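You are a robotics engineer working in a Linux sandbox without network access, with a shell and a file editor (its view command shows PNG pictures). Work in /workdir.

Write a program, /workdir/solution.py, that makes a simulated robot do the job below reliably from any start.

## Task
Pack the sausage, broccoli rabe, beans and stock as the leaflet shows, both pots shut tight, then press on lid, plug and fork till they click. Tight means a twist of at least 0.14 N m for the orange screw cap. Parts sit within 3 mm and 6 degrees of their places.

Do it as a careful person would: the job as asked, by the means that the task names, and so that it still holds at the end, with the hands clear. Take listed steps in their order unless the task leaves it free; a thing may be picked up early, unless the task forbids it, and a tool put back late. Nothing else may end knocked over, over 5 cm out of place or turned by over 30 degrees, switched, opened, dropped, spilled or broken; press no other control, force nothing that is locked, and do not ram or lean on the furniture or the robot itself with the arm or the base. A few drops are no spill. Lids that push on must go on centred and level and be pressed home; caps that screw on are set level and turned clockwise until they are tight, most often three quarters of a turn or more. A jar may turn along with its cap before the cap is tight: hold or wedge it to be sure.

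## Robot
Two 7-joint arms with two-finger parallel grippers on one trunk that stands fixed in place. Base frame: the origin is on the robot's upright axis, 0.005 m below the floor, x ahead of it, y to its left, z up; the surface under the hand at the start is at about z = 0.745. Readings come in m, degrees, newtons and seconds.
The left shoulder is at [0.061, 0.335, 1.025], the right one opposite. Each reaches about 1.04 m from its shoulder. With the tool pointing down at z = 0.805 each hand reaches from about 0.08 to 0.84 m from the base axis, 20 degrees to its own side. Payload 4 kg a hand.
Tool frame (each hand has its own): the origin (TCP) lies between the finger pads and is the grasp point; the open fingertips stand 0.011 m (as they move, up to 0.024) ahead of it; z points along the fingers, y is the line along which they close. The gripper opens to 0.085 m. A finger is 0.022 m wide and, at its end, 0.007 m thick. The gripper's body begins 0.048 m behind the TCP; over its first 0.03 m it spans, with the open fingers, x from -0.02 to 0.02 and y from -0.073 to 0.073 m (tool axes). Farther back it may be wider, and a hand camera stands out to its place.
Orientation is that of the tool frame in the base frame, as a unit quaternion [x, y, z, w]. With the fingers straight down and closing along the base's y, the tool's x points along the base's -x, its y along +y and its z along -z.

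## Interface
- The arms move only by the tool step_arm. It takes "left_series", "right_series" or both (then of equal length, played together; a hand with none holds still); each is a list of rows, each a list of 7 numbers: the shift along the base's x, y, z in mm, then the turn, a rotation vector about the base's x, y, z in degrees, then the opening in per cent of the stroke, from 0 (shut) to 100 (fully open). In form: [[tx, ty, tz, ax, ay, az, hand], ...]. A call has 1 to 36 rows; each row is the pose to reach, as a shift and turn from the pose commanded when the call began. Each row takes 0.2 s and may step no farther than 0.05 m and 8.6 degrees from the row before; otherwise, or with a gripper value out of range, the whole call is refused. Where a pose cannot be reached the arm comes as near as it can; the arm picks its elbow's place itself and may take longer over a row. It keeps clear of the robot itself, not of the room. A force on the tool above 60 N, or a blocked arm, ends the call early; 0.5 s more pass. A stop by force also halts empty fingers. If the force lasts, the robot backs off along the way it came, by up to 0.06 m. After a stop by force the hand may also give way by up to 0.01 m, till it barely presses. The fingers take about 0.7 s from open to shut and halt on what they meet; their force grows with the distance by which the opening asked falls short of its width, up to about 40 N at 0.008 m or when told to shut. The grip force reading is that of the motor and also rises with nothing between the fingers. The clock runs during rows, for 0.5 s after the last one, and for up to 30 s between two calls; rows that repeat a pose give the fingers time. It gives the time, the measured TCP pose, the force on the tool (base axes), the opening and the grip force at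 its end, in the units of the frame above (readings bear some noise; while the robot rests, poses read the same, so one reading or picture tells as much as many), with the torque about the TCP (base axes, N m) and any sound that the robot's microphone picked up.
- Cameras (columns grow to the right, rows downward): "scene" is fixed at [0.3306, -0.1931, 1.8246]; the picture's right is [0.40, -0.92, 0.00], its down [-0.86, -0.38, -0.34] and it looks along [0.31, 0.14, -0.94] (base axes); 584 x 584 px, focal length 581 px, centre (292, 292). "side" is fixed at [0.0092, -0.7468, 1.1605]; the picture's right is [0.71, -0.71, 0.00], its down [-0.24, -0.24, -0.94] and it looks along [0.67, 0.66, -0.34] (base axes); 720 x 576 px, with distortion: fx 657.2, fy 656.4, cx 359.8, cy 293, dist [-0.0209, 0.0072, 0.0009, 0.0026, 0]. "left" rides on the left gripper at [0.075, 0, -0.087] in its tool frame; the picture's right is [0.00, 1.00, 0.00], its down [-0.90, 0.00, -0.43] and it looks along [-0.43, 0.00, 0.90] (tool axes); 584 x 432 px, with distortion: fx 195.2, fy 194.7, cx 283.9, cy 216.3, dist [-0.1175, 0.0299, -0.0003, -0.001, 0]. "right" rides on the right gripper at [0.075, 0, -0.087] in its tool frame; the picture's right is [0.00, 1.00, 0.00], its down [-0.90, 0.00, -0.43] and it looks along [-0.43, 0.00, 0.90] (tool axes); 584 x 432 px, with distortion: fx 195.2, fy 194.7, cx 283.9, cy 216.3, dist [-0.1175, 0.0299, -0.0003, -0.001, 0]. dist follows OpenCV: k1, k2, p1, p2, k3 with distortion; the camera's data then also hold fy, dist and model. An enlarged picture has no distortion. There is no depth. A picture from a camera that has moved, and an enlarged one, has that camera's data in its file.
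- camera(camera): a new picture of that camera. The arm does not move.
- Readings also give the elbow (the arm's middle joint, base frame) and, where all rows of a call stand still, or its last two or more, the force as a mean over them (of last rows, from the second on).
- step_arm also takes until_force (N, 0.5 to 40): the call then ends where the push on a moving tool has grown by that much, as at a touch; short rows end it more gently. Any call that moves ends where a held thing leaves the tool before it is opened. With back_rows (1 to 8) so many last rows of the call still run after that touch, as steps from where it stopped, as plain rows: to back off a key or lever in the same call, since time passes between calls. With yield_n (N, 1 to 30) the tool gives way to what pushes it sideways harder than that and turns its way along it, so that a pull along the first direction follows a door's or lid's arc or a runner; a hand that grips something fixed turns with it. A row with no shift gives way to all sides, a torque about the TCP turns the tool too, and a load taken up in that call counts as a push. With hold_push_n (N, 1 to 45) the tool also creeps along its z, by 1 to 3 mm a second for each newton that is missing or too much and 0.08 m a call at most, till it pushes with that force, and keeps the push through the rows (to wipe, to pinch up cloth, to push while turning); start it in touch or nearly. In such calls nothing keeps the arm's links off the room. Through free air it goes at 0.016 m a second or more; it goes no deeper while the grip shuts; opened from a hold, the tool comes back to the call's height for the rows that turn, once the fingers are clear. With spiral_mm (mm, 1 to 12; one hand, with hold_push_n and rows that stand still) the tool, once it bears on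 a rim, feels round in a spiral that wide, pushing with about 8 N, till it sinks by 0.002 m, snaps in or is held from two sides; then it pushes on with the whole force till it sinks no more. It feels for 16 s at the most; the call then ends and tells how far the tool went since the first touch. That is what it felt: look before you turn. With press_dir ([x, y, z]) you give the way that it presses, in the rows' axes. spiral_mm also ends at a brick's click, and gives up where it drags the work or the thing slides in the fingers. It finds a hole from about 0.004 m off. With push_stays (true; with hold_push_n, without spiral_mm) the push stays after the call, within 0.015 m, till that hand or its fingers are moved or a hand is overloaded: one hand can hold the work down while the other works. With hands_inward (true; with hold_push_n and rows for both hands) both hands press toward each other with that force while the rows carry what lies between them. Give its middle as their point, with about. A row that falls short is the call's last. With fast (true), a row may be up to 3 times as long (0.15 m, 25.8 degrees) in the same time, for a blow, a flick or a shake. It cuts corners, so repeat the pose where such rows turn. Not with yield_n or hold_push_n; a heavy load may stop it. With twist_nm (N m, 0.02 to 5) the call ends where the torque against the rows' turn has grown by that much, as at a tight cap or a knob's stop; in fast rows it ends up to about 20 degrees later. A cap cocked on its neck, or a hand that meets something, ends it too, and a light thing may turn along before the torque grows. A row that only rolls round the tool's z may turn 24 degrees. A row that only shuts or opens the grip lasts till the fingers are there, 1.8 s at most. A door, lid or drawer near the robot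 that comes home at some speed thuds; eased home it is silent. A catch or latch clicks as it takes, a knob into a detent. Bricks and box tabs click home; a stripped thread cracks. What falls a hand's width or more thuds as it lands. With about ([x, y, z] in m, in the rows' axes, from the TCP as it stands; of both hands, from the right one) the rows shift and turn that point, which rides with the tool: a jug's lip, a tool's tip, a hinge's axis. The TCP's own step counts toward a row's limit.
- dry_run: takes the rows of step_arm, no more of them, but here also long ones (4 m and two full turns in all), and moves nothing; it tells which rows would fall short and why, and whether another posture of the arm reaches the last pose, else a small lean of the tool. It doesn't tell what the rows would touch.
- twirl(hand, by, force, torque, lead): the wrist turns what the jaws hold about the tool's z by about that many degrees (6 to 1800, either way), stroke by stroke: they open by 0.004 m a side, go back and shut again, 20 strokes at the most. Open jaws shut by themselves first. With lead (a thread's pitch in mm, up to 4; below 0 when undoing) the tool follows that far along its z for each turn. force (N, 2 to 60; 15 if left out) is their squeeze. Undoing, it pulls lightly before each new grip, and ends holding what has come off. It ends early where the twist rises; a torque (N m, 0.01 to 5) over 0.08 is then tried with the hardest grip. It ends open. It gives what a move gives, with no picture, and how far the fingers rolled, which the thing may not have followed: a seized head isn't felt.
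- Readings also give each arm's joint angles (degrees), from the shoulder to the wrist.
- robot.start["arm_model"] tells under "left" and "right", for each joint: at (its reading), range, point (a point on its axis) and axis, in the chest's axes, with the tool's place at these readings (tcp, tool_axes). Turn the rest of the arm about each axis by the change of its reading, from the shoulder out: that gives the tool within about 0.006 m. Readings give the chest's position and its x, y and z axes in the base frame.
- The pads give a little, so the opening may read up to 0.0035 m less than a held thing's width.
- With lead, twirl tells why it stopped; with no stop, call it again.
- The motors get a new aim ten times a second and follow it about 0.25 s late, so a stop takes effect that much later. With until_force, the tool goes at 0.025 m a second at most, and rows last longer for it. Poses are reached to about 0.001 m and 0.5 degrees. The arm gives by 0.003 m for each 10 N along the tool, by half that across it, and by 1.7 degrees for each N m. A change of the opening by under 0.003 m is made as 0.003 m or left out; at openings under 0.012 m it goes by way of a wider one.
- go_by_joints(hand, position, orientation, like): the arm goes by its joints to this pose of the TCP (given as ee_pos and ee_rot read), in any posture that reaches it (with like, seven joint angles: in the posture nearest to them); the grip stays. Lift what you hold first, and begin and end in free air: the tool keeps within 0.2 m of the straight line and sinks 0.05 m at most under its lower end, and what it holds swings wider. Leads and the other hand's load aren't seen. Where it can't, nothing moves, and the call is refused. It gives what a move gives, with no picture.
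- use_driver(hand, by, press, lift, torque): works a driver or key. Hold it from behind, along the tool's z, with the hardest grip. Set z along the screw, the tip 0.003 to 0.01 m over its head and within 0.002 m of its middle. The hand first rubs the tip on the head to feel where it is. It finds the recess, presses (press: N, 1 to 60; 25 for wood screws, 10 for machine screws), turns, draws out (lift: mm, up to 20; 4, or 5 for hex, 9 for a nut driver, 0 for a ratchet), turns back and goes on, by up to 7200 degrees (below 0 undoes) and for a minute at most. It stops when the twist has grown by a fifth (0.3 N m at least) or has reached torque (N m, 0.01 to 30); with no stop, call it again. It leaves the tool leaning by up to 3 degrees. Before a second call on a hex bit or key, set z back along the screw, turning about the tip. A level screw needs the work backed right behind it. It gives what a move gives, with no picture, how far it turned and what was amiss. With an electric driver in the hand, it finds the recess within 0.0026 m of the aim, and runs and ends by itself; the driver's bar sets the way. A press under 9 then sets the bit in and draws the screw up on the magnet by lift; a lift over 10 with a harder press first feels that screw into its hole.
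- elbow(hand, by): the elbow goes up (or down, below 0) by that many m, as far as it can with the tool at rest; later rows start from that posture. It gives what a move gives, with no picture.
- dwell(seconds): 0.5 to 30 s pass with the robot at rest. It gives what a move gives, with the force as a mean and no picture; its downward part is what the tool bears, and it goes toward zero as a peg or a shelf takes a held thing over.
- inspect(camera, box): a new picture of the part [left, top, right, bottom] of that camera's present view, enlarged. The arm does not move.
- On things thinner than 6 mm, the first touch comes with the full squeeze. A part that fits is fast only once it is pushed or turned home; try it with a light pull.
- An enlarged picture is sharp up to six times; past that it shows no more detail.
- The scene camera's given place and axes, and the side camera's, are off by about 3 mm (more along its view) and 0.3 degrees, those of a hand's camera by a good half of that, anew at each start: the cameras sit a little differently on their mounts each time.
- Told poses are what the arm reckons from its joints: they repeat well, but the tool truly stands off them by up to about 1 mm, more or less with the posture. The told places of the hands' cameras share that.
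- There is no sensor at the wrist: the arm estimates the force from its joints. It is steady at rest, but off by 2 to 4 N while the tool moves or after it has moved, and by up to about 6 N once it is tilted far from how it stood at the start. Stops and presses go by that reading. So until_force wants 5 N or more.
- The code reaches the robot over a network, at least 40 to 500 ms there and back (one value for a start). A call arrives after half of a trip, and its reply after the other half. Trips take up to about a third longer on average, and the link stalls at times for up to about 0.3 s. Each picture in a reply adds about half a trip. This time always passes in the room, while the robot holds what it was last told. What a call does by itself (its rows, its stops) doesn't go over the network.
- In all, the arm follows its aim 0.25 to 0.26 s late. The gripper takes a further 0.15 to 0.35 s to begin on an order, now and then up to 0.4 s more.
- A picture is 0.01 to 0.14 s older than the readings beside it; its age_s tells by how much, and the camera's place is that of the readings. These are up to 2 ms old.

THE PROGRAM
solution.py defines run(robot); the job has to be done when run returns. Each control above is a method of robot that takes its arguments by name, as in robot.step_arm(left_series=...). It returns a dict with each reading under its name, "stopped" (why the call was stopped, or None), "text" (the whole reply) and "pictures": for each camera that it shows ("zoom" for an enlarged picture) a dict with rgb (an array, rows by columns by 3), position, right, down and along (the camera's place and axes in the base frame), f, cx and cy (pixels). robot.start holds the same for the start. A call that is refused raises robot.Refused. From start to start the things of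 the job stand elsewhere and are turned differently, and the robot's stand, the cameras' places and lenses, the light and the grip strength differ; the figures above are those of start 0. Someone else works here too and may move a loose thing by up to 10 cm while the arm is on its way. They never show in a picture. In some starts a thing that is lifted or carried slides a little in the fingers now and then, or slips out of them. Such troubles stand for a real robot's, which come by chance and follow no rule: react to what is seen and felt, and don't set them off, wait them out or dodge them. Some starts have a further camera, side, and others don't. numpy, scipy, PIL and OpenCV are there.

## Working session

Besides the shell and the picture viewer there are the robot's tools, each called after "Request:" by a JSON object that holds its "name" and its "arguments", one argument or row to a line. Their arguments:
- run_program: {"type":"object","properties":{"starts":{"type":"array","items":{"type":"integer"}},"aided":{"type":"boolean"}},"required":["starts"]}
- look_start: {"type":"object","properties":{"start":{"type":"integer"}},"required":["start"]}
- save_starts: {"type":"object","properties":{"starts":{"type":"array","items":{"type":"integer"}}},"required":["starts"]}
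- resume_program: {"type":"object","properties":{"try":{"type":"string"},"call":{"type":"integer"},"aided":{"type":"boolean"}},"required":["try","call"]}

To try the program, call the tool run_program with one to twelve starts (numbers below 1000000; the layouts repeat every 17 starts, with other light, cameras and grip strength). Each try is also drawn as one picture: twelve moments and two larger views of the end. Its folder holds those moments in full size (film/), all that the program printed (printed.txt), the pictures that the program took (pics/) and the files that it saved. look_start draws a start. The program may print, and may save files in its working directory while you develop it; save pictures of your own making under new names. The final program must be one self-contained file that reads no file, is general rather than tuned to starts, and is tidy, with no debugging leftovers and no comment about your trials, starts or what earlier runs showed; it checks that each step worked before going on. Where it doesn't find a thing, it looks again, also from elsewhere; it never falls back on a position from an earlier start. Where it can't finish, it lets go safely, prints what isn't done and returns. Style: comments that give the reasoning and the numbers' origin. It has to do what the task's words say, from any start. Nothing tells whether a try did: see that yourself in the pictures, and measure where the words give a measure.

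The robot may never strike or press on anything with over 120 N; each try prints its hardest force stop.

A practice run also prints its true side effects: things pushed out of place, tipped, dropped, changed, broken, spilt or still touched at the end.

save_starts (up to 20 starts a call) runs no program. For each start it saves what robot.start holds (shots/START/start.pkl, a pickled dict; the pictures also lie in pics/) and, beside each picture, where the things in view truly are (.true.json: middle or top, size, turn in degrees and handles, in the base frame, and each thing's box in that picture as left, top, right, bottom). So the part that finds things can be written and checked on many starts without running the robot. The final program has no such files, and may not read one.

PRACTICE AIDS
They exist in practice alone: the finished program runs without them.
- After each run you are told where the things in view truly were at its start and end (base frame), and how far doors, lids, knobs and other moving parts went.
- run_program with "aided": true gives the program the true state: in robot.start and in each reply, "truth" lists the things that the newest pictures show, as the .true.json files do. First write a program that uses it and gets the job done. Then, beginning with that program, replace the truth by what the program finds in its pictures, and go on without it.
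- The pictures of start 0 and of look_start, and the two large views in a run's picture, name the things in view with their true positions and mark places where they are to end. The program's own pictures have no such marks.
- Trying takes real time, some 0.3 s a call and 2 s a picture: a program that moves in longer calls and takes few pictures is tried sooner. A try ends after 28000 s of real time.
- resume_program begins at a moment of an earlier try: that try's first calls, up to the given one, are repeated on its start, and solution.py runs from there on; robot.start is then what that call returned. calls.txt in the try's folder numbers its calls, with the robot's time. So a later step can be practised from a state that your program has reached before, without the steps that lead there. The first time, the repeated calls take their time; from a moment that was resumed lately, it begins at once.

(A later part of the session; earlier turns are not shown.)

Request:
{"name": "run_program", "arguments": {
  "starts": [339,340,341,342,343,344,345,346,347,348,349,350]
}}

```text
start 339: the program ran to its end; ended at 1051 s after 572 calls; force stops 0; side effects: none; picture: runs/041_start339/film.png
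truly, at the start (base frame, m): supper box middle [0.653, 0.156, 0.77], turned -61.0 degrees; divider middle [0.464, 0.127, 0.77], turned 11.0 degrees; divider middle [0.503, 0.135, 0.77], turned 11.0 degrees; browned sausage middle [0.729, -0.241, 0.755], turned -164.0 degrees; broccoli rabe bundle middle [0.569, -0.151, 0.756], turned 154.0 degrees; browned sausage middle [0.689, -0.049, 0.767], turned 119.0 degrees; broccoli rabe bundle middle [0.676, -0.188, 0.768], turned -96.0 degrees; browned sausage middle [0.774, -0.018, 0.767], turned 162.0 degrees; broccoli rabe bundle middle [0.858, -0.086, 0.756], turned -149.0 degrees; white bean pot middle [0.523, -0.027, 0.76], turned -15.0 degrees; chicken stock pot middle [0.424, 0.058, 0.764], turned 87.0 degrees; green pot lid middle [0.482, -0.167, 0.75], turned 3.0 degrees; orange screw cap middle [0.579, -0.251, 0.75], turned 108.0 degrees; box lid middle [0.569, 0.446, 0.759], turned 17.0 degrees; vent plug middle [0.402, 0.204, 0.752], turned -102.0 degrees; travel fork middle [0.347, 0.5, 0.749], turned -71.0 degrees
truly, at the end (base frame, m): supper box middle [0.653, 0.157, 0.77], turned -61.0 degrees; divider middle [0.679, 0.111, 0.769], turned 119.0 degrees; divider middle [0.646, 0.171, 0.769], turned 119.0 degrees; browned sausage middle [0.57, 0.193, 0.759], turned -61.0 degrees; broccoli rabe bundle middle [0.614, 0.115, 0.76], turned -177.0 degrees; browned sausage middle [0.62, 0.219, 0.759], turned 119.0 degrees; broccoli rabe bundle middle [0.662, 0.14, 0.76], turned -20.0 degrees; browned sausage middle [0.668, 0.245, 0.759], turned 119.0 degrees; broccoli rabe bundle middle [0.71, 0.167, 0.76], turned -104.0 degrees; white bean pot middle [0.731, 0.098, 0.764], turned -5.0 degrees; chicken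 stock pot middle [0.658, 0.058, 0.768], turned 24.0 degrees; green pot lid middle [0.731, 0.098, 0.78], turned 24.0 degrees; orange screw cap middle [0.658, 0.058, 0.787], turned -56.0 degrees; box lid middle [0.653, 0.157, 0.808], turned -61.0 degrees; vent plug middle [0.658, 0.24, 0.809], turned -92.0 degrees; travel fork middle [0.612, 0.124, 0.809], turned -61.0 degrees

start 340: the program ran to its end; ended at 1098 s after 525 calls; force stops 0; side effects: none; picture: runs/041_start340/film.png
truly, at the start (base frame, m): supper box middle [0.692, -0.08, 0.76], turned -100.0 degrees; divider middle [0.549, 0.041, 0.76], turned -12.0 degrees; divider middle [0.588, 0.033, 0.76], turned -12.0 degrees; browned sausage middle [0.505, -0.4, 0.744], turned 122.0 degrees; broccoli rabe bundle middle [0.789, -0.318, 0.749], turned -110.0 degrees; browned sausage middle [0.48, -0.261, 0.744], turned -158.0 degrees; broccoli rabe bundle middle [0.576, -0.307, 0.758], turned -67.0 degrees; browned sausage middle [0.76, -0.256, 0.756], turned 173.0 degrees; broccoli rabe bundle middle [0.764, -0.436, 0.751], turned 152.0 degrees; white bean pot middle [0.534, -0.101, 0.75], turned -109.0 degrees; chicken stock pot middle [0.49, -0.181, 0.754], turned -43.0 degrees; green pot lid middle [0.497, -0.307, 0.739], turned -100.0 degrees; orange screw cap middle [0.45, -0.377, 0.739], turned -98.0 degrees; box lid middle [0.778, 0.177, 0.749], turned -10.0 degrees; vent plug middle [0.489, 0.036, 0.741], turned -122.0 degrees; travel fork middle [0.555, 0.33, 0.738], turned -86.0 degrees
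truly, at the end (base frame, m): supper box middle [0.694, -0.079, 0.76], turned -101.0 degrees; divider middle [0.697, -0.064, 0.759], turned -101.0 degrees; divider middle [0.685, -0.131, 0.759], turned -101.0 degrees; browned sausage middle [0.654, 0.0, 0.748], turned -101.0 degrees; broccoli rabe bundle middle [0.689, -0.099, 0.75], turned -62.0 degrees; browned sausage middle [0.762, -0.02, 0.748], turned -101.0 degrees; broccoli rabe bundle middle [0.638, -0.088, 0.75], turned -33.0 degrees; browned sausage middle [0.707, -0.009, 0.748], turned -100.0 degrees; broccoli rabe bundle middle [0.745, -0.107, 0.75], turned -163.0 degrees; white bean pot middle [0.717, -0.173, 0.754], turned -92.0 degrees; chicken stock pot middle [0.636, -0.159, 0.758], turned -107.0 degrees; green pot lid middle [0.717, -0.173, 0.769], turned -52.0 degrees; orange screw cap middle [0.636, -0.159, 0.777], turned 165.0 degrees; box lid middle [0.694, -0.079, 0.797], turned -101.0 degrees; vent plug middle [0.751, -0.019, 0.798], turned -140.0 degrees; travel fork middle [0.641, -0.079, 0.798], turned -101.0 degrees

start 341: the program ran to its end; ended at 1459 s after 659 calls; force stops 0; side effects: sb plug on the floor; picture: runs/041_start341/film.png
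truly, at the start (base frame, m): supper box middle [0.746, 0.083, 0.774], turned -91.0 degrees; divider middle [0.537, 0.128, 0.774], turned -2.0 degrees; divider middle [0.577, 0.127, 0.774], turned -2.0 degrees; browned sausage middle [0.654, -0.27, 0.771], turned -96.0 degrees; broccoli rabe bundle middle [0.596, -0.172, 0.764], turned 77.0 degrees; browned sausage middle [0.564, -0.273, 0.759], turned -178.0 degrees; broccoli rabe bundle middle [0.72, -0.081, 0.765], turned -173.0 degrees; browned sausage middle [0.851, -0.291, 0.759], turned -107.0 degrees; broccoli rabe bundle middle [0.716, -0.158, 0.772], turned 133.0 degrees; white bean pot middle [0.502, -0.001, 0.764], turned -179.0 degrees; chicken stock pot middle [0.562, -0.085, 0.768], turned -176.0 degrees; green pot lid middle [0.557, -0.204, 0.754], turned 174.0 degrees; orange screw cap middle [0.5, -0.13, 0.754], turned -91.0 degrees; box lid middle [0.695, 0.334, 0.763], turned -2.0 degrees; vent plug middle [0.47, 0.277, 0.755], turned -117.0 degrees; travel fork middle [0.502, 0.394, 0.753], turned -87.0 degrees
truly, at the end (base frame, m): supper box middle [0.746, 0.084, 0.774], turned -91.0 degrees; divider middle [0.744, 0.031, 0.773], turned 89.0 degrees; divider middle [0.746, 0.099, 0.773], turned 89.0 degrees; browned sausage middle [0.693, 0.154, 0.763], turned -91.0 degrees; broccoli rabe bundle middle [0.692, 0.066, 0.764], turned 86.0 degrees; browned sausage middle [0.748, 0.154, 0.763], turned 90.0 degrees; broccoli rabe bundle middle [0.8, 0.063, 0.764], turned 137.0 degrees; browned sausage middle [0.804, 0.153, 0.764], turned -91.0 degrees; broccoli rabe bundle middle [0.746, 0.066, 0.764], turned -177.0 degrees; white bean pot middle [0.784, -0.005, 0.768], turned 159.0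 degrees; chicken stock pot middle [0.701, -0.004, 0.772], turned 81.0 degrees; green pot lid middle [0.784, -0.005, 0.784], turned -146.0 degrees; orange screw cap middle [0.701, -0.004, 0.791], turned 78.0 degrees; box lid middle [0.746, 0.084, 0.811], turned -91.0 degrees; vent plug middle [0.563, 0.225, 0.015], turned 32.0 degrees; travel fork middle [0.502, 0.394, 0.753], turned -87.0 degrees
Not done (the plug is nowhere to be seen): plug, fork

start 342: the program ran to its end; ended at 1126 s after 773 calls; force stops 0; side effects: none; picture: runs/041_start342/film.png
truly, at the start (base frame, m): supper box middle [0.558, 0.132, 0.777], turned -83.0 degrees; divider middle [0.369, 0.15, 0.777], turned 17.0 degrees; divider middle [0.407, 0.161, 0.777], turned 17.0 degrees; browned sausage middle [0.57, -0.097, 0.774], turned -71.0 degrees; broccoli rabe bundle middle [0.626, -0.215, 0.775], turned 145.0 degrees; browned sausage middle [0.651, -0.059, 0.774], turned 103.0 degrees; broccoli rabe bundle middle [0.407, -0.286, 0.763], turned 139.0 degrees; browned sausage middle [0.755, -0.106, 0.77], turned 31.0 degrees; broccoli rabe bundle middle [0.471, -0.078, 0.763], turned 6.0 degrees; white bean pot middle [0.343, -0.072, 0.767], turned 155.0 degrees; chicken stock pot middle [0.418, 0.008, 0.771], turned -87.0 degrees; green pot lid middle [0.406, -0.159, 0.757], turned -113.0 degrees; orange screw cap middle [0.433, -0.241, 0.757], turned -65.0 degrees; box lid middle [0.498, 0.385, 0.766], turned 14.0 degrees; vent plug middle [0.321, 0.323, 0.759], turned -130.0 degrees; travel fork middle [0.284, 0.416, 0.756], turned 116.0 degrees
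truly, at the end (base frame, m): supper box middle [0.559, 0.132, 0.777], turned -83.0 degrees; divider middle [0.566, 0.079, 0.776], turned 97.0 degrees; divider middle [0.558, 0.147, 0.776], turned 97.0 degrees; browned sausage middle [0.551, 0.2, 0.766], turned -83.0 degrees; broccoli rabe bundle middle [0.508, 0.106, 0.767], turned -176.0 degrees; browned sausage middle [0.497, 0.193, 0.766], turned 97.0 degrees; broccoli rabe bundle middle [0.616, 0.119, 0.767], turned 175.0 degrees; browned sausage middle [0.606, 0.207, 0.767], turned 97.0 degrees; broccoli rabe bundle middle [0.563, 0.112, 0.767], turned 8.0 degrees; white bean pot middle [0.343, -0.072, 0.767], turned 155.0 degrees; chicken stock pot middle [0.527, 0.038, 0.775], turned -79.0 degrees; green pot lid middle [0.406, -0.159, 0.757], turned -113.0 degrees; orange screw cap middle [0.433, -0.241, 0.757], turned -65.0 degrees; box lid middle [0.498, 0.385, 0.766], turned 14.0 degrees; vent plug middle [0.321, 0.323, 0.759], turned -130.0 degrees; travel fork middle [0.284, 0.416, 0.756], turned 116.0 degrees
Not done (too many setbacks): bean pot, green lid, orange cap, box lid, plug, fork

start 343: the program ran to its end; ended at 1029 s after 523 calls; force stops 0; side effects: none; picture: runs/041_start343/film.png
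truly, at the start (base frame, m): supper box middle [0.607, 0.003, 0.765], turned -94.0 degrees; divider middle [0.419, 0.044, 0.765], turned -9.0 degrees; divider middle [0.459, 0.038, 0.765], turned -9.0 degrees; browned sausage middle [0.405, -0.342, 0.75], turned 127.0 degrees; broccoli rabe bundle middle [0.407, -0.199, 0.755], turned 54.0 degrees; browned sausage middle [0.545, -0.193, 0.762], turned 150.0 degrees; broccoli rabe bundle middle [0.708, -0.289, 0.751], turned -146.0 degrees; browned sausage middle [0.627, -0.255, 0.762], turned -90.0 degrees; broccoli rabe bundle middle [0.486, -0.291, 0.763], turned -90.0 degrees; white bean pot middle [0.35, -0.102, 0.755], turned 7.0 degrees; chicken stock pot middle [0.458, -0.1, 0.759], turned 158.0 degrees; green pot lid middle [0.361, -0.183, 0.745], turned -110.0 degrees; orange screw cap middle [0.391, -0.381, 0.745], turned -115.0 degrees; box lid middle [0.556, 0.281, 0.754], turned 89.0 degrees; vent plug middle [0.38, 0.38, 0.747], turned 131.0 degrees; travel fork middle [0.387, 0.281, 0.744], turned 80.0 degrees
truly, at the end (base frame, m): supper box middle [0.608, 0.003, 0.765], turned -94.0 degrees; divider middle [0.609, 0.018, 0.764], turned 86.0 degrees; divider middle [0.604, -0.05, 0.764], turned -94.0 degrees; browned sausage middle [0.668, 0.068, 0.754], turned -94.0 degrees; broccoli rabe bundle middle [0.609, -0.015, 0.755], turned 95.0 degrees; browned sausage middle [0.613, 0.074, 0.754], turned -94.0 degrees; broccoli rabe bundle middle [0.661, -0.02, 0.755], turned -106.0 degrees; browned sausage middle [0.559, 0.077, 0.754], turned -94.0 degrees; broccoli rabe bundle middle [0.553, -0.012, 0.755], turned -50.0 degrees; white bean pot middle [0.642, -0.089, 0.759], turned 13.0 degrees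; chicken stock pot middle [0.56, -0.083, 0.763], turned 90.0 degrees; green pot lid middle [0.642, -0.089, 0.775], turned -83.0 degrees; orange screw cap middle [0.56, -0.083, 0.782], turned 180.0 degrees; box lid middle [0.608, 0.003, 0.802], turned -94.0 degrees; vent plug middle [0.658, 0.07, 0.804], turned 97.0 degrees; travel fork middle [0.556, -0.003, 0.804], turned -94.0 degrees

start 344: the program ran to its end; ended at 1128 s after 578 calls; force stops 0; side effects: none; picture: runs/041_start344/film.png
truly, at the start (base frame, m): supper box middle [0.741, 0.306, 0.768], turned 104.0 degrees; divider middle [0.503, 0.309, 0.768], turned 9.0 degrees; divider middle [0.543, 0.315, 0.768], turned 9.0 degrees; browned sausage middle [0.667, 0.076, 0.765], turned 162.0 degrees; broccoli rabe bundle middle [0.943, -0.013, 0.754], turned 117.0 degrees; browned sausage middle [0.54, 0.003, 0.753], turned 79.0 degrees; broccoli rabe bundle middle [0.877, -0.041, 0.766], turned 26.0 degrees; browned sausage middle [0.775, 0.163, 0.753], turned -161.0 degrees; broccoli rabe bundle middle [0.629, -0.017, 0.754], turned -84.0 degrees; white bean pot middle [0.62, 0.174, 0.758], turned 39.0 degrees; chicken stock pot middle [0.574, -0.132, 0.762], turned -92.0 degrees; green pot lid middle [0.65, -0.106, 0.748], turned 108.0 degrees; orange screw cap middle [0.539, 0.176, 0.748], turned 45.0 degrees; box lid middle [0.621, 0.592, 0.757], turned 105.0 degrees; vent plug middle [0.396, 0.573, 0.75], turned 136.0 degrees; travel fork middle [0.443, 0.505, 0.747], turned 15.0 degrees
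truly, at the end (base frame, m): supper box middle [0.712, 0.335, 0.768], turned 103.0 degrees; divider middle [0.701, 0.386, 0.767], turned 103.0 degrees; divider middle [0.717, 0.32, 0.767], turned -77.0 degrees; browned sausage middle [0.728, 0.266, 0.757], turned 103.0 degrees; broccoli rabe bundle middle [0.762, 0.365, 0.758], turned 146.0 degrees; browned sausage middle [0.676, 0.254, 0.757], turned 103.0 degrees; broccoli rabe bundle middle [0.709, 0.352, 0.758], turned 58.0 degrees; browned sausage middle [0.781, 0.278, 0.757], turned 103.0 degrees; broccoli rabe bundle middle [0.657, 0.341, 0.758], turned -87.0 degrees; white bean pot middle [0.653, 0.412, 0.762], turned 0.0 degrees; chicken stock pot middle [0.733, 0.43, 0.766], turned 162.0 degrees; green pot lid middle [0.653, 0.412, 0.778], turned 106.0 degrees; orange screw cap middle [0.733, 0.43, 0.785], turned 175.0 degrees; box lid middle [0.712, 0.335, 0.806], turned 103.0 degrees; vent plug middle [0.685, 0.256, 0.807], turned 108.0 degrees; travel fork middle [0.761, 0.356, 0.807], turned 103.0 degrees

start 345: the program ran to its end; ended at 939 s after 527 calls; force stops 0; side effects: none; picture: runs/041_start345/film.png
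truly, at the start (base frame, m): supper box middle [0.711, 0.108, 0.773], turned -82.0 degrees; divider middle [0.536, 0.086, 0.773], turned -6.0 degrees; divider middle [0.576, 0.081, 0.773], turned -6.0 degrees; browned sausage middle [0.744, -0.259, 0.769], turned 141.0 degrees; broccoli rabe bundle middle [0.493, -0.12, 0.759], turned 143.0 degrees; browned sausage middle [0.913, -0.228, 0.764], turned 154.0 degrees; broccoli rabe bundle middle [0.566, -0.333, 0.759], turned -104.0 degrees; browned sausage middle [0.759, -0.121, 0.769], turned 111.0 degrees; broccoli rabe bundle middle [0.612, -0.173, 0.759], turned 100.0 degrees; white bean pot middle [0.455, 0.134, 0.763], turned -96.0 degrees; chicken stock pot middle [0.545, -0.256, 0.767], turned -2.0 degrees; green pot lid middle [0.608, -0.102, 0.752], turned -180.0 degrees; orange screw cap middle [0.645, -0.245, 0.752], turned 106.0 degrees; box lid middle [0.639, 0.397, 0.762], turned 180.0 degrees; vent plug middle [0.409, 0.387, 0.755], turned 59.0 degrees; travel fork middle [0.466, 0.352, 0.751], turned -87.0 degrees
truly, at the end (base frame, m): supper box middle [0.712, 0.108, 0.773], turned -82.0 degrees; divider middle [0.721, 0.056, 0.772], turned 98.0 degrees; divider middle [0.709, 0.123, 0.772], turned 98.0 degrees; browned sausage middle [0.648, 0.169, 0.761], turned -82.0 degrees; broccoli rabe bundle middle [0.661, 0.082, 0.763], turned 151.0 degrees; browned sausage middle [0.757, 0.185, 0.761], turned -82.0 degrees; broccoli rabe bundle middle [0.768, 0.098, 0.763], turned -55.0 degrees; browned sausage middle [0.702, 0.178, 0.761], turned 98.0 degrees; broccoli rabe bundle middle [0.715, 0.091, 0.763], turned 150.0 degrees; white bean pot middle [0.765, 0.026, 0.767], turned -119.0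 degrees; chicken stock pot middle [0.683, 0.014, 0.771], turned -25.0 degrees; green pot lid middle [0.765, 0.026, 0.782], turned 157.0 degrees; orange screw cap middle [0.683, 0.014, 0.79], turned -101.0 degrees; box lid middle [0.712, 0.108, 0.81], turned -82.0 degrees; vent plug middle [0.746, 0.184, 0.812], turned 39.0 degrees; travel fork middle [0.662, 0.091, 0.812], turned -82.0 degrees

start 346: the program ran to its end; ended at 1276 s after 559 calls; force stops 0; side effects: none; picture: runs/041_start346/film.png
truly, at the start (base frame, m): supper box middle [0.573, 0.218, 0.771], turned -70.0 degrees; divider middle [0.37, 0.197, 0.771], turned 15.0 degrees; divider middle [0.408, 0.207, 0.771], turned 15.0 degrees; browned sausage middle [0.518, -0.197, 0.755], turned 125.0 degrees; broccoli rabe bundle middle [0.488, -0.121, 0.757], turned 151.0 degrees; browned sausage middle [0.58, -0.108, 0.767], turned -118.0 degrees; broccoli rabe bundle middle [0.388, -0.079, 0.757], turned 11.0 degrees; browned sausage middle [0.766, -0.066, 0.755], turned -103.0 degrees; broccoli rabe bundle middle [0.615, -0.195, 0.769], turned 19.0 degrees; white bean pot middle [0.448, 0.076, 0.761], turned 174.0 degrees; chicken stock pot middle [0.386, 0.003, 0.765], turned -76.0 degrees; green pot lid middle [0.375, -0.161, 0.75], turned 60.0 degrees; orange screw cap middle [0.476, -0.22, 0.75], turned -78.0 degrees; box lid middle [0.45, 0.481, 0.76], turned 18.0 degrees; vent plug middle [0.286, 0.243, 0.753], turned 115.0 degrees; travel fork middle [0.272, 0.409, 0.749], turned 105.0 degrees
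truly, at the end (base frame, m): supper box middle [0.574, 0.218, 0.771], turned -70.0 degrees; divider middle [0.592, 0.168, 0.77], turned 110.0 degrees; divider middle [0.569, 0.232, 0.77], turned 110.0 degrees; browned sausage middle [0.602, 0.301, 0.759], turned 109.0 degrees; broccoli rabe bundle middle [0.529, 0.182, 0.761], turned 170.0 degrees; browned sausage middle [0.551, 0.283, 0.759], turned -70.0 degrees; broccoli rabe bundle middle [0.581, 0.199, 0.761], turned 30.0 degrees; browned sausage middle [0.5, 0.267, 0.759], turned -71.0 degrees; broccoli rabe bundle middle [0.632, 0.217, 0.761], turned 42.0 degrees; white bean pot middle [0.641, 0.148, 0.765], turned 165.0 degrees; chicken stock pot middle [0.563, 0.12, 0.769], turned -152.0 degrees; green pot lid middle [0.641, 0.148, 0.781], turned 86.0 degrees; orange screw cap middle [0.563, 0.12, 0.788], turned 138.0 degrees; box lid middle [0.574, 0.218, 0.808], turned -70.0 degrees; vent plug middle [0.593, 0.299, 0.81], turned 34.0 degrees; travel fork middle [0.528, 0.191, 0.81], turned -71.0 degrees

start 347: the program ran to its end; ended at 877 s after 475 calls; force stops 0; side effects: none; picture: runs/041_start347/film.png
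truly, at the start (base frame, m): supper box middle [0.664, 0.083, 0.762], turned -96.0 degrees; divider middle [0.471, 0.076, 0.762], turned 9.0 degrees; divider middle [0.511, 0.082, 0.762], turned 9.0 degrees; browned sausage middle [0.552, -0.162, 0.758], turned 79.0 degrees; broccoli rabe bundle middle [0.657, -0.23, 0.76], turned 72.0 degrees; browned sausage middle [0.64, -0.13, 0.758], turned -163.0 degrees; broccoli rabe bundle middle [0.367, -0.281, 0.748], turned 30.0 degrees; browned sausage middle [0.723, -0.223, 0.758], turned 82.0 degrees; broccoli rabe bundle middle [0.789, -0.261, 0.748], turned 177.0 degrees; white bean pot middle [0.472, -0.07, 0.752], turned 2.0 degrees; chicken stock pot middle [0.391, -0.157, 0.756], turned -109.0 degrees; green pot lid middle [0.472, -0.162, 0.741], turned -96.0 degrees; orange screw cap middle [0.393, -0.324, 0.741], turned -138.0 degrees; box lid middle [0.658, 0.323, 0.751], turned -6.0 degrees; vent plug middle [0.404, 0.013, 0.744], turned 159.0 degrees; travel fork middle [0.566, 0.466, 0.74], turned 1.0 degrees
truly, at the end (base frame, m): supper box middle [0.663, 0.082, 0.762], turned -96.0 degrees; divider middle [0.658, 0.03, 0.761], turned 84.0 degrees; divider middle [0.665, 0.097, 0.761], turned 84.0 degrees; browned sausage middle [0.67, 0.152, 0.75], turned 84.0 degrees; broccoli rabe bundle middle [0.609, 0.07, 0.752], turned 94.0 degrees; browned sausage middle [0.617, 0.158, 0.75], turned -96.0 degrees; broccoli rabe bundle middle [0.661, 0.063, 0.752], turned 40.0 degrees; browned sausage middle [0.725, 0.147, 0.75], turned 84.0 degrees; broccoli rabe bundle middle [0.714, 0.059, 0.752], turned -144.0 degrees; white bean pot middle [0.694, -0.01, 0.756], turned 19.0 degrees; chicken stock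 pot middle [0.612, -0.001, 0.76], turned 164.0 degrees; green pot lid middle [0.694, -0.01, 0.771], turned -74.0 degrees; orange screw cap middle [0.612, -0.001, 0.779], turned 123.0 degrees; box lid middle [0.663, 0.082, 0.799], turned -96.0 degrees; vent plug middle [0.715, 0.148, 0.801], turned 178.0 degrees; travel fork middle [0.61, 0.078, 0.8], turned -95.0 degrees

start 348: the program ran to its end; ended at 949 s after 505 calls; force stops 0; side effects: none; picture: runs/041_start348/film.png
truly, at the start (base frame, m): supper box middle [0.6, -0.017, 0.775], turned -94.0 degrees; divider middle [0.416, 0.028, 0.775], turned 3.0 degrees; divider middle [0.456, 0.03, 0.775], turned 3.0 degrees; browned sausage middle [0.672, -0.262, 0.772], turned -96.0 degrees; broccoli rabe bundle middle [0.468, -0.26, 0.761], turned -99.0 degrees; browned sausage middle [0.598, -0.25, 0.772], turned -73.0 degrees; broccoli rabe bundle middle [0.753, -0.361, 0.761], turned -121.0 degrees; browned sausage middle [0.352, -0.261, 0.76], turned 70.0 degrees; broccoli rabe bundle middle [0.652, -0.356, 0.773], turned 22.0 degrees; white bean pot middle [0.434, -0.135, 0.765], turned -34.0 degrees; chicken stock pot middle [0.349, 0.041, 0.769], turned 7.0 degrees; green pot lid middle [0.439, -0.37, 0.755], turned -132.0 degrees; orange screw cap middle [0.349, -0.387, 0.755], turned 47.0 degrees; box lid middle [0.638, 0.294, 0.764], turned 8.0 degrees; vent plug middle [0.492, 0.142, 0.757], turned 5.0 degrees; travel fork middle [0.422, 0.275, 0.754], turned -94.0 degrees
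truly, at the end (base frame, m): supper box middle [0.601, -0.017, 0.775], turned -94.0 degrees; divider middle [0.603, -0.002, 0.774], turned 86.0 degrees; divider middle [0.598, -0.07, 0.774], turned -94.0 degrees; browned sausage middle [0.66, 0.05, 0.764], turned -94.0 degrees; broccoli rabe bundle middle [0.546, -0.032, 0.765], turned -76.0 degrees; browned sausage middle [0.552, 0.057, 0.764], turned 86.0 degrees; broccoli rabe bundle middle [0.654, -0.04, 0.765], turned -81.0 degrees; browned sausage middle [0.606, 0.054, 0.764], turned 86.0 degrees; broccoli rabe bundle middle [0.601, -0.035, 0.765], turned 63.0 degrees; white bean pot middle [0.636, -0.109, 0.769], turned -7.0 degrees; chicken stock pot middle [0.553, -0.104, 0.773], turned -84.0 degrees; green pot lid middle [0.636, -0.109, 0.785], turned -74.0 degrees; orange screw cap middle [0.553, -0.104, 0.792], turned -36.0 degrees; box lid middle [0.601, -0.017, 0.813], turned -94.0 degrees; vent plug middle [0.65, 0.05, 0.814], turned 2.0 degrees; travel fork middle [0.549, -0.024, 0.814], turned -93.0 degrees

start 349: the program ran to its end; ended at 784 s after 474 calls; force stops 0; side effects: none; picture: runs/041_start349/film.png
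truly, at the start (base frame, m): supper box middle [0.579, 0.136, 0.772], turned -85.0 degrees; divider middle [0.36, 0.184, 0.772], turned 1.0 degrees; divider middle [0.4, 0.184, 0.772], turned 1.0 degrees; browned sausage middle [0.499, -0.127, 0.769], turned -117.0 degrees; broccoli rabe bundle middle [0.371, -0.101, 0.758], turned 158.0 degrees; browned sausage middle [0.599, -0.264, 0.764], turned -91.0 degrees; broccoli rabe bundle middle [0.412, -0.258, 0.758], turned 111.0 degrees; browned sausage middle [0.746, -0.191, 0.757], turned 59.0 degrees; broccoli rabe bundle middle [0.677, -0.054, 0.77], turned -66.0 degrees; white bean pot middle [0.421, 0.041, 0.762], turned 4.0 degrees; chicken stock pot middle [0.323, 0.022, 0.766], turned -16.0 degrees; green pot lid middle [0.396, -0.144, 0.752], turned 146.0 degrees; orange screw cap middle [0.354, -0.048, 0.752], turned 139.0 degrees; box lid middle [0.542, 0.4, 0.761], turned 8.0 degrees; vent plug middle [0.313, 0.152, 0.754], turned 24.0 degrees; travel fork middle [0.338, 0.416, 0.751], turned -76.0 degrees
truly, at the end (base frame, m): supper box middle [0.579, 0.135, 0.772], turned -85.0 degrees; divider middle [0.583, 0.082, 0.771], turned 95.0 degrees; divider middle [0.578, 0.15, 0.771], turned 95.0 degrees; browned sausage middle [0.573, 0.204, 0.761], turned -85.0 degrees; broccoli rabe bundle middle [0.58, 0.116, 0.762], turned 165.0 degrees; browned sausage middle [0.519, 0.2, 0.761], turned -85.0 degrees; broccoli rabe bundle middle [0.527, 0.111, 0.762], turned 144.0 degrees; browned sausage middle [0.628, 0.209, 0.761], turned 95.0 degrees; broccoli rabe bundle middle [0.635, 0.12, 0.762], turned -57.0 degrees; white bean pot middle [0.627, 0.05, 0.766], turned -3.0 degrees; chicken stock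 pot middle [0.545, 0.042, 0.77], turned -105.0 degrees; green pot lid middle [0.627, 0.05, 0.782], turned 139.0 degrees; orange screw cap middle [0.545, 0.042, 0.789], turned -34.0 degrees; box lid middle [0.579, 0.135, 0.809], turned -85.0 degrees; vent plug middle [0.617, 0.209, 0.811], turned 45.0 degrees; travel fork middle [0.528, 0.12, 0.811], turned -84.0 degrees

start 350: the program ran to its end; ended at 1408 s after 648 calls; force stops 0; side effects: none; picture: runs/041_start350/film.png
truly, at the start (base frame, m): supper box middle [0.772, 0.005, 0.772], turned 86.0 degrees; divider middle [0.568, 0.111, 0.772], turned -23.0 degrees; divider middle [0.604, 0.096, 0.772], turned -23.0 degrees; browned sausage middle [0.477, -0.151, 0.757], turned -122.0 degrees; broccoli rabe bundle middle [0.618, -0.28, 0.77], turned 156.0 degrees; browned sausage middle [0.695, -0.229, 0.769], turned -105.0 degrees; broccoli rabe bundle middle [0.727, -0.331, 0.77], turned 43.0 degrees; browned sausage middle [0.788, -0.247, 0.769], turned 71.0 degrees; broccoli rabe bundle middle [0.746, -0.403, 0.763], turned 69.0 degrees; white bean pot middle [0.577, -0.063, 0.762], turned -153.0 degrees; chicken stock pot middle [0.458, -0.258, 0.766], turned 64.0 degrees; green pot lid middle [0.5, -0.018, 0.752], turned 68.0 degrees; orange screw cap middle [0.549, -0.233, 0.752], turned -102.0 degrees; box lid middle [0.87, 0.272, 0.761], turned -14.0 degrees; vent plug middle [0.495, 0.07, 0.754], turned -127.0 degrees; travel fork middle [0.663, 0.333, 0.751], turned 147.0 degrees
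truly, at the end (base frame, m): supper box middle [0.761, 0.026, 0.772], turned 108.0 degrees; divider middle [0.744, 0.076, 0.771], turned 108.0 degrees; divider middle [0.765, 0.011, 0.771], turned -72.0 degrees; browned sausage middle [0.784, -0.041, 0.761], turned -72.0 degrees; broccoli rabe bundle middle [0.755, 0.043, 0.762], turned 143.0 degrees; browned sausage middle [0.732, -0.057, 0.761], turned -72.0 degrees; broccoli rabe bundle middle [0.804, 0.06, 0.762], turned 120.0 degrees; browned sausage middle [0.835, -0.024, 0.761], turned -72.0 degrees; broccoli rabe bundle middle [0.703, 0.027, 0.762], turned 124.0 degrees; white bean pot middle [0.696, 0.098, 0.766], turned -165.0 degrees; chicken stock pot middle [0.772, 0.123, 0.77], turned 10.0 degrees; green pot lid middle [0.696, 0.098, 0.782], turned 64.0 degrees; orange screw cap middle [0.772, 0.123, 0.789], turned 113.0 degrees; box lid middle [0.761, 0.026, 0.809], turned 108.0 degrees; vent plug middle [0.74, -0.055, 0.811], turned -152.0 degrees; travel fork middle [0.807, 0.052, 0.811], turned 108.0 degrees
```

```bash
cd /workdir/dev && python sum.py 041; ls ../runs/041_start341 ../runs/041_start341/film; cat lg.sh
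```

```text
339 (L16) div/l2=0.1...... bro/r15 >. sto/l1 [506 stock pot has been moved] E:sto(z-1). bea/l2 [604 SLIP 11] k E:bea(z52). gre/l3 [692 SLIP 11] k E:gre(z-0).. (910 left the)...
340 (L0) div/r3=0.1.... E:bro(z5). bro/r6 ? E:bro(z1) bro/r6=0.6 bro/r20 >.... (727 left the)..=0.0 p* plu/r4 [911 plug has been moved] E:plu(z-0)..
341 (L1) div/l5=0.1.. sau/r15 >. sau/r27=0.6. bro/r9 > bro/l2 ? E:bro(z-0). bro/r16 ? E:bro(z5) bro/r26 >.... (932 left the) (945 left the).. E:PLU(z-0) PLU/l14 > E:PLU(z-0) PLU/r18 > (1206 thud) [1206 stopped in row 20 (right hand): held ] (1207 thud, thud) k SWEEP k NOTDONE
342 (L2) div/l1=0.1 div/l3 ? [139 div lost]+ k SWEEP k E:div(z6). sau/l5 [350 SLIP 8] k E:sau(z12)... bro/l0=0.6 bro/r1 ? E:bro(z11).. [681 bean pot lost]+++ k [819 bean pot lost]++ E:bea(z-0) E:sto(z-0) sto/l0 [1056 stock pot has been moved] E:sto(z-0). NOTDONE
343 (L3) div/r1=0.1.. sau/r6 [272 sau has been moved] E:sau(z12)... bro/r1 ? E:bro(z3) bro/r7 >..... (733 left the).. plu/l1 [886 blocked plug] E:plu(z-0)..
344 (L4) div/l3 [129 SLIP 22] k E:DIV(z14) DIV/l22 HAND=0.1. SLIDE... E:bro(z-0). bro/r15 > bro/l1 ? E:bro(z0). bro/r20 > bro/l3 ? E:bro(z0).... (914 left the) (939 left the)....
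345 (L5) div/l3=0.1...... bro/r15 [421 SLIP 18] k E:bro(z0).... (695 left the) (706 left the).. p p*..
346 (L6) div/l1=0.1... sau/l15=0.6 E:bro(z0)........ plu/l2 [848 plug has been moved] E:PLU(z-1) PLU/r14 (917 reach) [917 blocked plug] E:PLU(z-1) PLU/r29 > E:PLU(z0) PLU/r14 > E:plu(z-0)..
347 (L7) div/l2=0.1..... bro/l3 ? E:bro(z0)..... (646 left the).. p p*..
348 (L8) div/r1=0.0..... bro/r1 [384 bro has been moved] E:bro(z-0).... E:ora(z-1). (694 left the).. p p*..
349 (L9) div/l2=0.1...... bro/l9 [384 bro has been moved] E:bro(z11)........
350 (L10) div/r6=0.1 div/l7 [188 SLIP 7] k E:DIV(z17) DIV/r10 HAND=0.1 SLIDE.. sau/r34 >. E:bro(z5). bro/r17=0.9 DRAG E:bro(z4) bro/r17 > bro/l2 ? E:bro(z-0)..... box/l31 >. p p*..
../runs/041_start341:
bench.pkl
calls.txt
film
film.png
fits.pkl
log.txt
pics
printed.txt
solution.py
spy.pkl

../runs/041_start341/film:
00_0s.png
01_43s.png
02_86s.png
03_175s.png
04_272s.png
05_426s.png
06_575s.png
07_691s.png
08_851s.png
09_1169s.png
10_1267s.png
11_1459s.png
#!/bin/bash
# lg.sh RUN [from [to [fit]]]
awk -v a=${2:-0} -v b=${3:-99999} '$1>=a && $1<=b || $1!~/^[0-9]+$/' /workdir/runs/$1/log.txt | grep -v "survey\|elbow \[\|let_go\|fill$\|seat$\|line_up\|choose cpu\|recover$\|fit plug.*99/" | { [ -n "$4" ] && cat || grep -v "^ *[0-9]* *fit "; } | sed 's/, / /g; s/ yaw -\?0 / /; s/-\?\b0\.0\b/0/g; s/  */ /g' | cut -c1-140
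```

```bash
cd /workdir/dev && ./lg.sh 041_start342 60 175 1 | grep -v rate | head -50; echo ......; ./lg.sh 041_start342 660 800 1 | grep -v "rate" | awk '/fit/{c++; if(c>3) next} !/fit/{c=0} 1' | head -50; grep "survey ->" ../runs/041_start342/log.txt | head -3 | cut -c1-600
```

```text
 61 fit box #28 1 span 4 sup 0.62 d [-0.4 -1.7 0.4 0 0 0.1] 
 61 fit box #28 1 span 16 sup 0.95 d [0.6 -9.4 -0.2 0 0 0.1] 
 61 pick ===== divider left cost 1.24 [-25.7 387.2 800.2 0 0 -47.3] [-20.2 530.8 803.9 0 0 26.9]
 102 fit divider #84 1 span 8 sup 0.78 d [-1.6 -2.2 -0.2 0 0 0] 
 102 fit divider #84 1 span 16 sup 0.79 d [-1.6 -2.2 -0.2 0 0 0] 
 108 lower -> True [0.4 -0.2 0.1 0.1 0.1 -0.2] F [0.4 -0.1 -1.2] gap 32.5
 108 fit divider #88 1 span 4 sup 0.95 d [0.2 -0.2 0.2 0 0 0.1] 
 108 fit divider #88 2 span 4 sup 0.82 d [0.1 -0.1 0.1 0 0 0.1] 
 110 lower -> True [0.2 0 -0.1 0.1 0.2 -0.3] F [1.1 0 -0.9] gap 32.5
 112 pick -> gap 4.0 F 40.4 cost 1.23 [-26.1 386.9 800.2 0 0 -46.8] drop 0
 117 fit divider #93 1 span 8 sup 1.0 d [-0.4 -0.1 1.3 0.1 -0.6 0.1] 
 117 fit box #94 1 span 4 sup 0.99 d [-0.3 -0.3 0.4 0 0 0.2] 
 123 lower -> True [0.4 -0.2 0.2 0.1 -0.3 -0.2] F [1.0 0.8 -0.9] gap 4.0
 127 fit box #100 1 span 4 sup 0.97 d [0.2 -0.3 -0.2 0 0 -0.1] 
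 127 fit divider #101 1 span 8 sup 0.94 d [0.1 0.2 0 0 0 -0.2] 
 127 check -> 0.08 [-0.2 0.1 0 0 0 -0.2]
 127 pick ===== divider left cost 2.71 [5.8 375.8 800.2 0 0 7.6] [-27.8 544.1 804.1 0 0 34.7]
 132 fit divider #104 1 span 8 sup 0.27 d [-3.0 -4.4 0 0 0 0.9] 
 132 fit divider #104 1 span 16 sup 0.27 d [-3.0 -4.4 0 0 0 0.9] 
 132 pick -> REPLAN
 132 examine divider [455.1 369.5 749.8]
 139 fit divider #109 1 span 8 sup 0.18 d [-2.2 0.8 0 0 0 3.7] 
 139 fit divider #109 2 span 16 sup 0.35 d [10.9 5.6 -13.2 5.8 1.7 -3.8] 
 139 fit divider #109 2 span 16 sup 0.27 d [10.3 5.0 -5.7 -0.3 -14.8 -1.1] 
 139 fit divider #109 2 span 16 sup 0.3 d [4.5 2.7 -15.8 1.9 5.1 2.1] 
 139 fit divider #109 2 span 16 sup 0.17 d [19.7 6.6 2.4 5.9 -23.4 -0.9] 
 139 fit divider #109 2 span 16 sup 0.13 d [-0.8 0.7 -19.6 -6.1 16.5 -5.9] 
 139 fit divider #109 1 span 8 sup 0.25 d [-3.4 0.1 0 0 0 2.3] 
 139 fit divider #109 2 span 16 sup 0.31 d [-1.2 0.8 5.9 4.1 1.1 0] 
 139 fit divider #109 2 span 16 sup 0.28 d [8.6 3.7 5.3 6.2 -8.8 -4.3] 
 139 fit divider #109 2 span 16 sup 0.3 d [-0.4 -3.0 -16.1 2.6 2.7 6.4] 
 139 fit divider #109 2 span 16 sup 0.2 d [11.4 3.4 3.5 6.6 -23.3 -3.5] 
 139 fit divider #109 2 span 16 sup 0.16 d [-7.8 -5.0 -19.7 -6.2 19.0 -2.4] 
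 139 fit divider #109 1 span 8 sup 0.21 d [-3.8 -1.1 0 0 0 2.3] 
 139 fit divider #109 2 span 16 sup 0.3 d [6.1 -0.5 -12.0 4.0 1.1 0] 
 139 fit divider #109 2 span 16 sup 0.28 d [13.5 2.5 -10.4 5.8 -7.6 -5.0] 
 139 fit divider #109 2 span 16 sup 0.29 d [1.0 -4.2 -24.9 1.2 6.1 5.3] 
 139 fit divider #109 2 span 16 sup 0.12 d [12.4 1.6 -1.4 0.1 -8.3 -2.5] 
 139 fit divider #109 2 span 16 sup 0.14 d [5.4 1.1 -8.4 -4.0 4.7 7.7] 
 139 fit divider #109 1 span 8 sup 0.28 d [-3.9 -2.8 0.2 0 0 2.8] 
 139 fit divider #109 2 span 16 sup 0.31 d [4.1 -3.5 -30.3 4.0 1.1 -0.6] 
 139 fit divider #109 2 span 16 sup 0.27 d [13.9 1.5 -20.7 3.8 -1.8 -6.6] 
 139 fit divider #109 2 span 16 sup 0.21 d [-7.4 -2.3 -5.3 -1.9 3.1 3.5] 
 139 fit divider #109 2 span 16 sup 0.22 d [3.0 5.8 0 1.2 -8.8 -12.2] 
 139 fit divider #109 2 span 16 sup 0.15 d [-1.3 1.8 1.7 -6.0 4.5 4.6] 
 139 fit divider #109 1 span 8 sup 0.27 d [0.8 -5.5 -0.4 0 0 7.8] 
 139 fit divider #109 2 span 16 sup 0.18 d [-2.5 -0.4 3.5 -1.0 0.3 0.3] 
 139 fit divider #109 2 span 16 sup 0.22 d [10.5 -0.2 -22.3 -0.9 7.2 -8.3] 
 139 fit divider #109 2 span 16 sup 0.14 d [-2.9 -0.8 1.2 -4.6 10.1 2.6] 
 139 fit divider #109 2 span 16 sup 0.27 d [14.8 2.2 -13.9 -1.5 -0.6 -9.0] 
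......
 663 fit box #413 1 span 4 sup 0.93 d [0.4 -0.3 0.5 0 0 0] 
 663 fit broccoli rabe #414 1 span 8 sup 1.0 d [0 -0.2 0.1 0 0 0.1] 
 663 check -> 0.08 [0.2 0 0.1 0 0 0.1]
 663 examine BEAN POT [576.2 -231.2 761.8]
 681 fit bean pot #423 2 span 16 sup 0.09 d [10.6 2.3 0.2 0 0 0] 
 681 fit bean pot #423 2 span 16 sup 0.09 d [4.9 -0.6 -5.3 0 0 0] 
 681 fit bean pot #423 2 span 16 sup 0.09 d [5.1 -0.4 1.1 0 0 0] 
 681 PRINT Setback: the bean pot is not where it was seen
 694 peek
 722 examine BEAN POT [390.3 127.3 749.8]
 744 fit bean pot #477 2 span 16 sup 0.14 d [0.2 1.9 -7.1 0 0 0] 
 744 fit bean pot #477 2 span 16 sup 0.19 d [-7.8 -4.0 -15.2 0 0 0] 
 744 fit bean pot #477 2 span 16 sup 0.13 d [-3.5 -4.6 -7.0 0 0 0] 
 744 PRINT Setback: the bean pot is not where it was seen
 756 examine BEAN POT [391.1 118.3 749.8]
 777 fit bean pot #505 2 span 16 sup 0.18 d [-1.1 9.7 -7.4 0 0 0] 
 777 fit bean pot #505 2 span 16 sup 0.18 d [-5.5 -6.5 -11.0 0 0 0] 
 777 fit bean pot #505 2 span 16 sup 0.15 d [-2.3 -7.3 -13.0 0 0 0] 
 777 PRINT Setback: the bean pot is not where it was seen
 792 peek
   61   survey -> ('box', '') ('leaflet', '') ('box lid', '') ('divider', '') ('divider', '') ('board', '') ('green lid', '') ('orange cap', '') ('plug', '') ('broccoli rabe', '') ('broccoli rabe', '') ('broccoli rabe', '') ('sausage', '') ('sausage', '') ('sausage', '') ('stock pot', '') ('bean pot', '') ('fork', '') ('wooden ring', '')
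  148   survey -> ('box', '') ('leaflet', '') ('box lid', '') ('board', '') ('green lid', '') ('orange cap', '') ('plug', '') ('broccoli rabe', '') ('broccoli rabe', '') ('broccoli rabe', '') ('sausage', '') ('sausage', '') ('sausage', '') ('bean pot', '') ('fork', '') ('wooden ring', '') ('divider', '') ('stock pot', '')
  168   survey -> ('box', '') ('leaflet', '') ('box lid', '') ('board', '') ('green lid', '') ('orange cap', '') ('plug', '') ('broccoli rabe', '') ('broccoli rabe', '') ('broccoli rabe', '') ('sausage', '') ('sausage', '') ('sausage', '') ('bean pot', '') ('fork', '') ('wooden ring', '') ('divider', '') ('stock pot', '')
```

View /workdir/runs/041_start342/film.png

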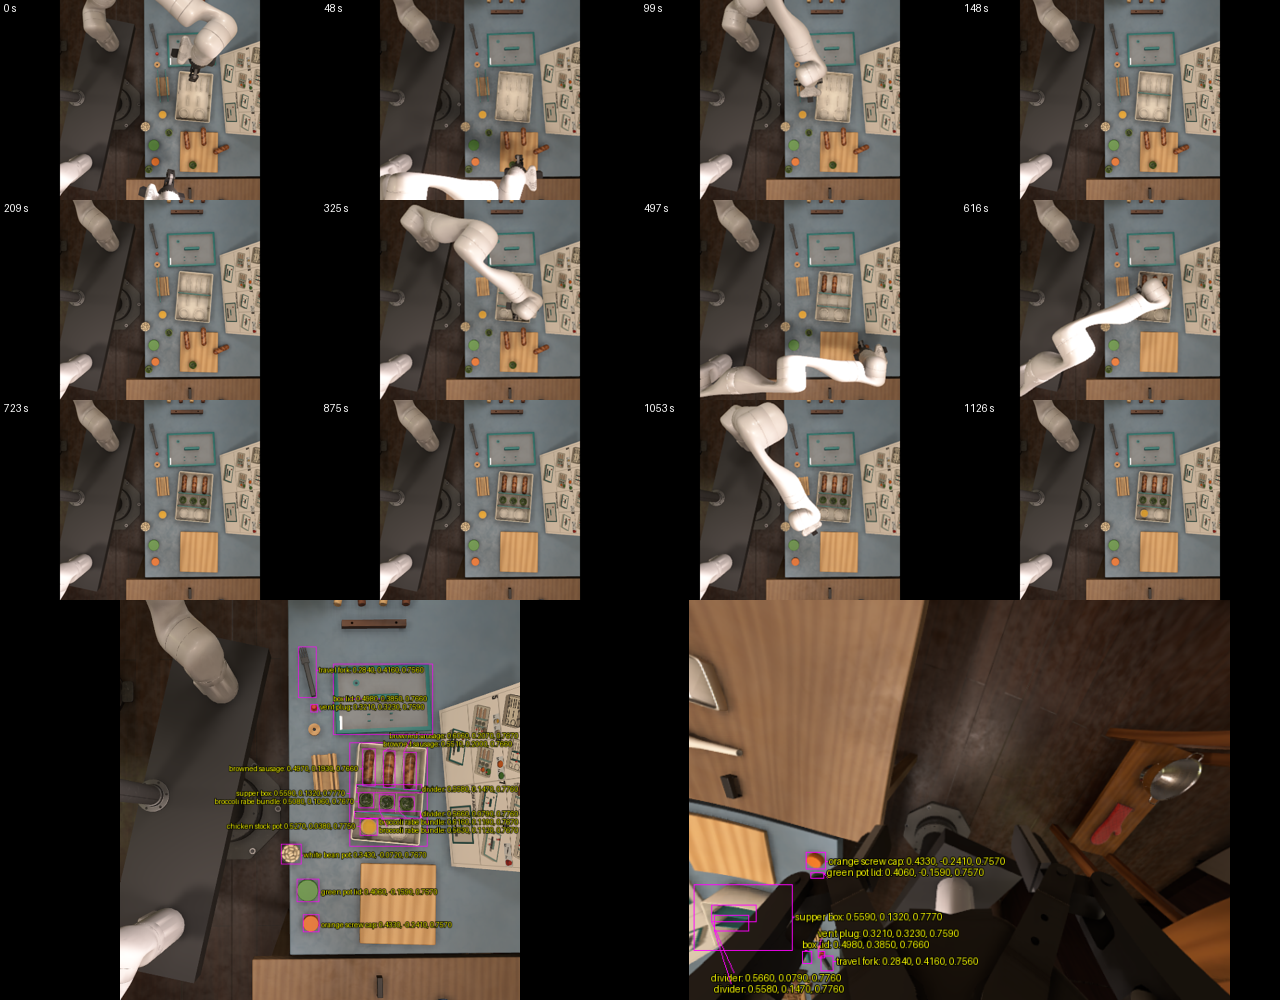

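```bash
cd /workdir/dev && grep "rate" ../runs/041_start342/log.txt | awk '$1<70' | grep -i "bean\|rack\|divid\|stock" | cut -c1-100; grep "rate" ../runs/041_start342/log.txt | awk '$1>680 && $1<730' | grep -i "bean" | cut -c1-100;  ./lg.sh 041_start342 800 1130 | grep "examine\|PRINT\|pick" ; cat show.py
```

```text
   61     fit rate rack #32 like 0.25 sup 0.24 score 0.19 
   61     fit rate rack #33 like 0.27 sup 0.22 score 0.19 
   61     fit rate divider #34 like 0.49 sup 0.36 score 0.42 
   61     fit rate DIVIDER #35 like 0.18 sup 0.19 score 0.12 
   61     fit rate divider #36 like 0.7 sup 0.81 score 0.92 
   61     fit rate divider #37 like 0.48 sup 0.39 score 0.42 
   61     fit rate stock pot #63 like 0.46 sup 0.24 score 0.34 
   61     fit rate STOCK POT #64 like 0.58 sup 0.46 score 0.56 
   61     fit rate stock pot #65 like 0.98 sup 1.0 score 1.47 
   61     fit rate bean pot #66 like 0.35 sup 0.12 score 0.22 
   61     fit rate BEAN POT #67 like 0.47 sup 0.3 score 0.38 
   61     fit rate bean pot #68 like 0.32 sup 0.06 score 0.18 
   61     fit rate BEAN POT #69 like 0.24 sup 0.23 score 0.18 
   61     fit rate bean pot #70 like 0.24 sup 0.17 score 0.16 
   61     fit rate BEAN POT #71 like 0.33 sup 0.31 score 0.27 
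   61     fit rate bean pot #72 like 0.3 sup 0.07 score 0.17 
   61     fit rate BEAN POT #73 like 0.27 sup 0.22 score 0.2 
  694     fit rate bean pot #438 like 0.25 sup 0.16 score 0.17 
  694     fit rate BEAN POT #439 like 0.24 sup 0.44 score 0.23 
  694     fit rate bean pot #440 like 0.38 sup 0.14 score 0.24 
  694     fit rate BEAN POT #441 like 0.38 sup 0.27 score 0.3 
  694     fit rate bean pot #442 like 0.29 sup 0.07 score 0.16 
  694     fit rate BEAN POT #443 like 0.44 sup 0.23 score 0.32 
  694     fit rate bean pot #444 like 0.32 sup 0.05 score 0.17 
  694     fit rate BEAN POT #445 like 0.39 sup 0.11 score 0.24 
  713     fit rate bean pot #449 like 0.24 sup 0.17 score 0.16 
  713     fit rate BEAN POT #449 like 0.11 sup 0.25 score 0.08 
  713     fit rate bean pot #449 like 0.16 sup 0.18 score 0.11 
  713     fit rate BEAN POT #449 like 0.22 sup 0.12 score 0.14 
  713     fit rate bean pot #449 like 0.24 sup 0.04 score 0.13 
  713     fit rate BEAN POT #449 like 0.3 sup 0.18 score 0.2 
  713     fit rate bean pot #449 like 0.21 sup 0.05 score 0.12 
  713     fit rate BEAN POT #449 like 0.29 sup 0.3 score 0.23 
  713     fit rate bean pot #449 like 0.38 sup 0.05 score 0.21 
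  713     fit rate BEAN POT #449 like 0.34 sup 0.12 score 0.21 
  713     fit rate bean pot #449 like 0.31 sup 0.09 score 0.18 
  713     fit rate BEAN POT #449 like 0.27 sup 0.24 score 0.2 
  713     fit rate bean pot #449 like 0.17 sup 0.13 score 0.11 
  713     fit rate BEAN POT #449 like 0.23 sup 0.28 score 0.18 
  713     fit rate bean pot #449 like 0.14 sup 0.21 score 0.1 
  713     fit rate BEAN POT #449 like 0.24 sup 0.17 score 0.16 
  722     fit rate bean pot #464 like 0.25 sup 0.16 score 0.17 
  722     fit rate BEAN POT #465 like 0.24 sup 0.43 score 0.22 
  722     fit rate bean pot #466 like 0.38 sup 0.15 score 0.25 
  722     fit rate BEAN POT #467 like 0.51 sup 0.3 score 0.4 
  722     fit rate bean pot #468 like 0.31 sup 0.06 score 0.17 
  722     fit rate BEAN POT #469 like 0.39 sup 0.11 score 0.24 
  722     fit rate bean pot #470 like 0.32 sup 0.05 score 0.17 
  722     fit rate BEAN POT #471 like 0.23 sup 0.23 score 0.17 
 812 examine bean pot [407.3 132.6 749.8]
 819 PRINT Setback: the bean pot is not where it was seen
 854 examine bean pot [406.9 133.2 749.8]
 860 PRINT Setback: the bean pot is not where it was seen
 894 examine BEAN POT [415.2 132.9 749.8]
 900 PRINT Setback: the bean pot is not where it was seen
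 935 examine BEAN POT [439.6 133.3 799.8]
 942 PRINT Setback: the bean pot is not where it was seen
 978 examine BEAN POT [439.7 133.2 799.8]
 984 PRINT Setback: the bean pot is not where it was seen
 999 examine bean pot [345.0 -71.1 749.8]
 1020 examine -> bean pot z -0.38 
 1020 examine stock pot [419.8 8.6 749.8]
 1041 examine -> stock pot z -0.24 
 1041 pick ===== stock pot left cost 0.15 [-42.0 482.8 806.0 0 0 -2.8] [-32.0 553.4 810.3 0 0 -6.1]
 1056 PRINT Setback: the stock pot has been moved
 1066 examine stock pot [378.1 43.0 749.8]
 1084 examine -> stock pot z -0.12 
 1084 pick ===== stock pot left cost 0.14 [-42.3 428.3 806.1 0 0 -2.1] [-32.0 553.4 810.3 0 0 -6.1]
 1105 pick -> gap 34.7 F 21.8 cost 0.16 [-42.3 429.3 806.4 -0.1 0.4 -2.1] drop 0
 1126 PRINT Not done (too many setbacks): bean pot green lid orange cap box lid plug fork
from rf import *
ims=[]
for a in sys.argv[1:]:
    if 'start' in a: R=Run(a);continue
    n=int(a.strip('r'));n=max(k for k in R.E if k<=n);v=R.view(n);r=v.r
    im=draw(S,v,S.DIVIDED_BOX if r['kind']=='box' and r['screens'] else K[r['kind']],r['pose']) if r and 'r' not in a and r['kind'] in K else v.picture['rgb'].copy()
    if r: im[cv2.morphologyEx(v.covered,cv2.MORPH_GRADIENT,np.ones((3,3),np.uint8))>0]=(255,0,255)
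    cv2.putText(im,str(n),(5,20),0,.7,(255,255,0),2);ims.append(im)
mont(ims,2 if len(ims) in(2,4) else min(3,len(ims)),400 if len(ims)<3 else 300)
```

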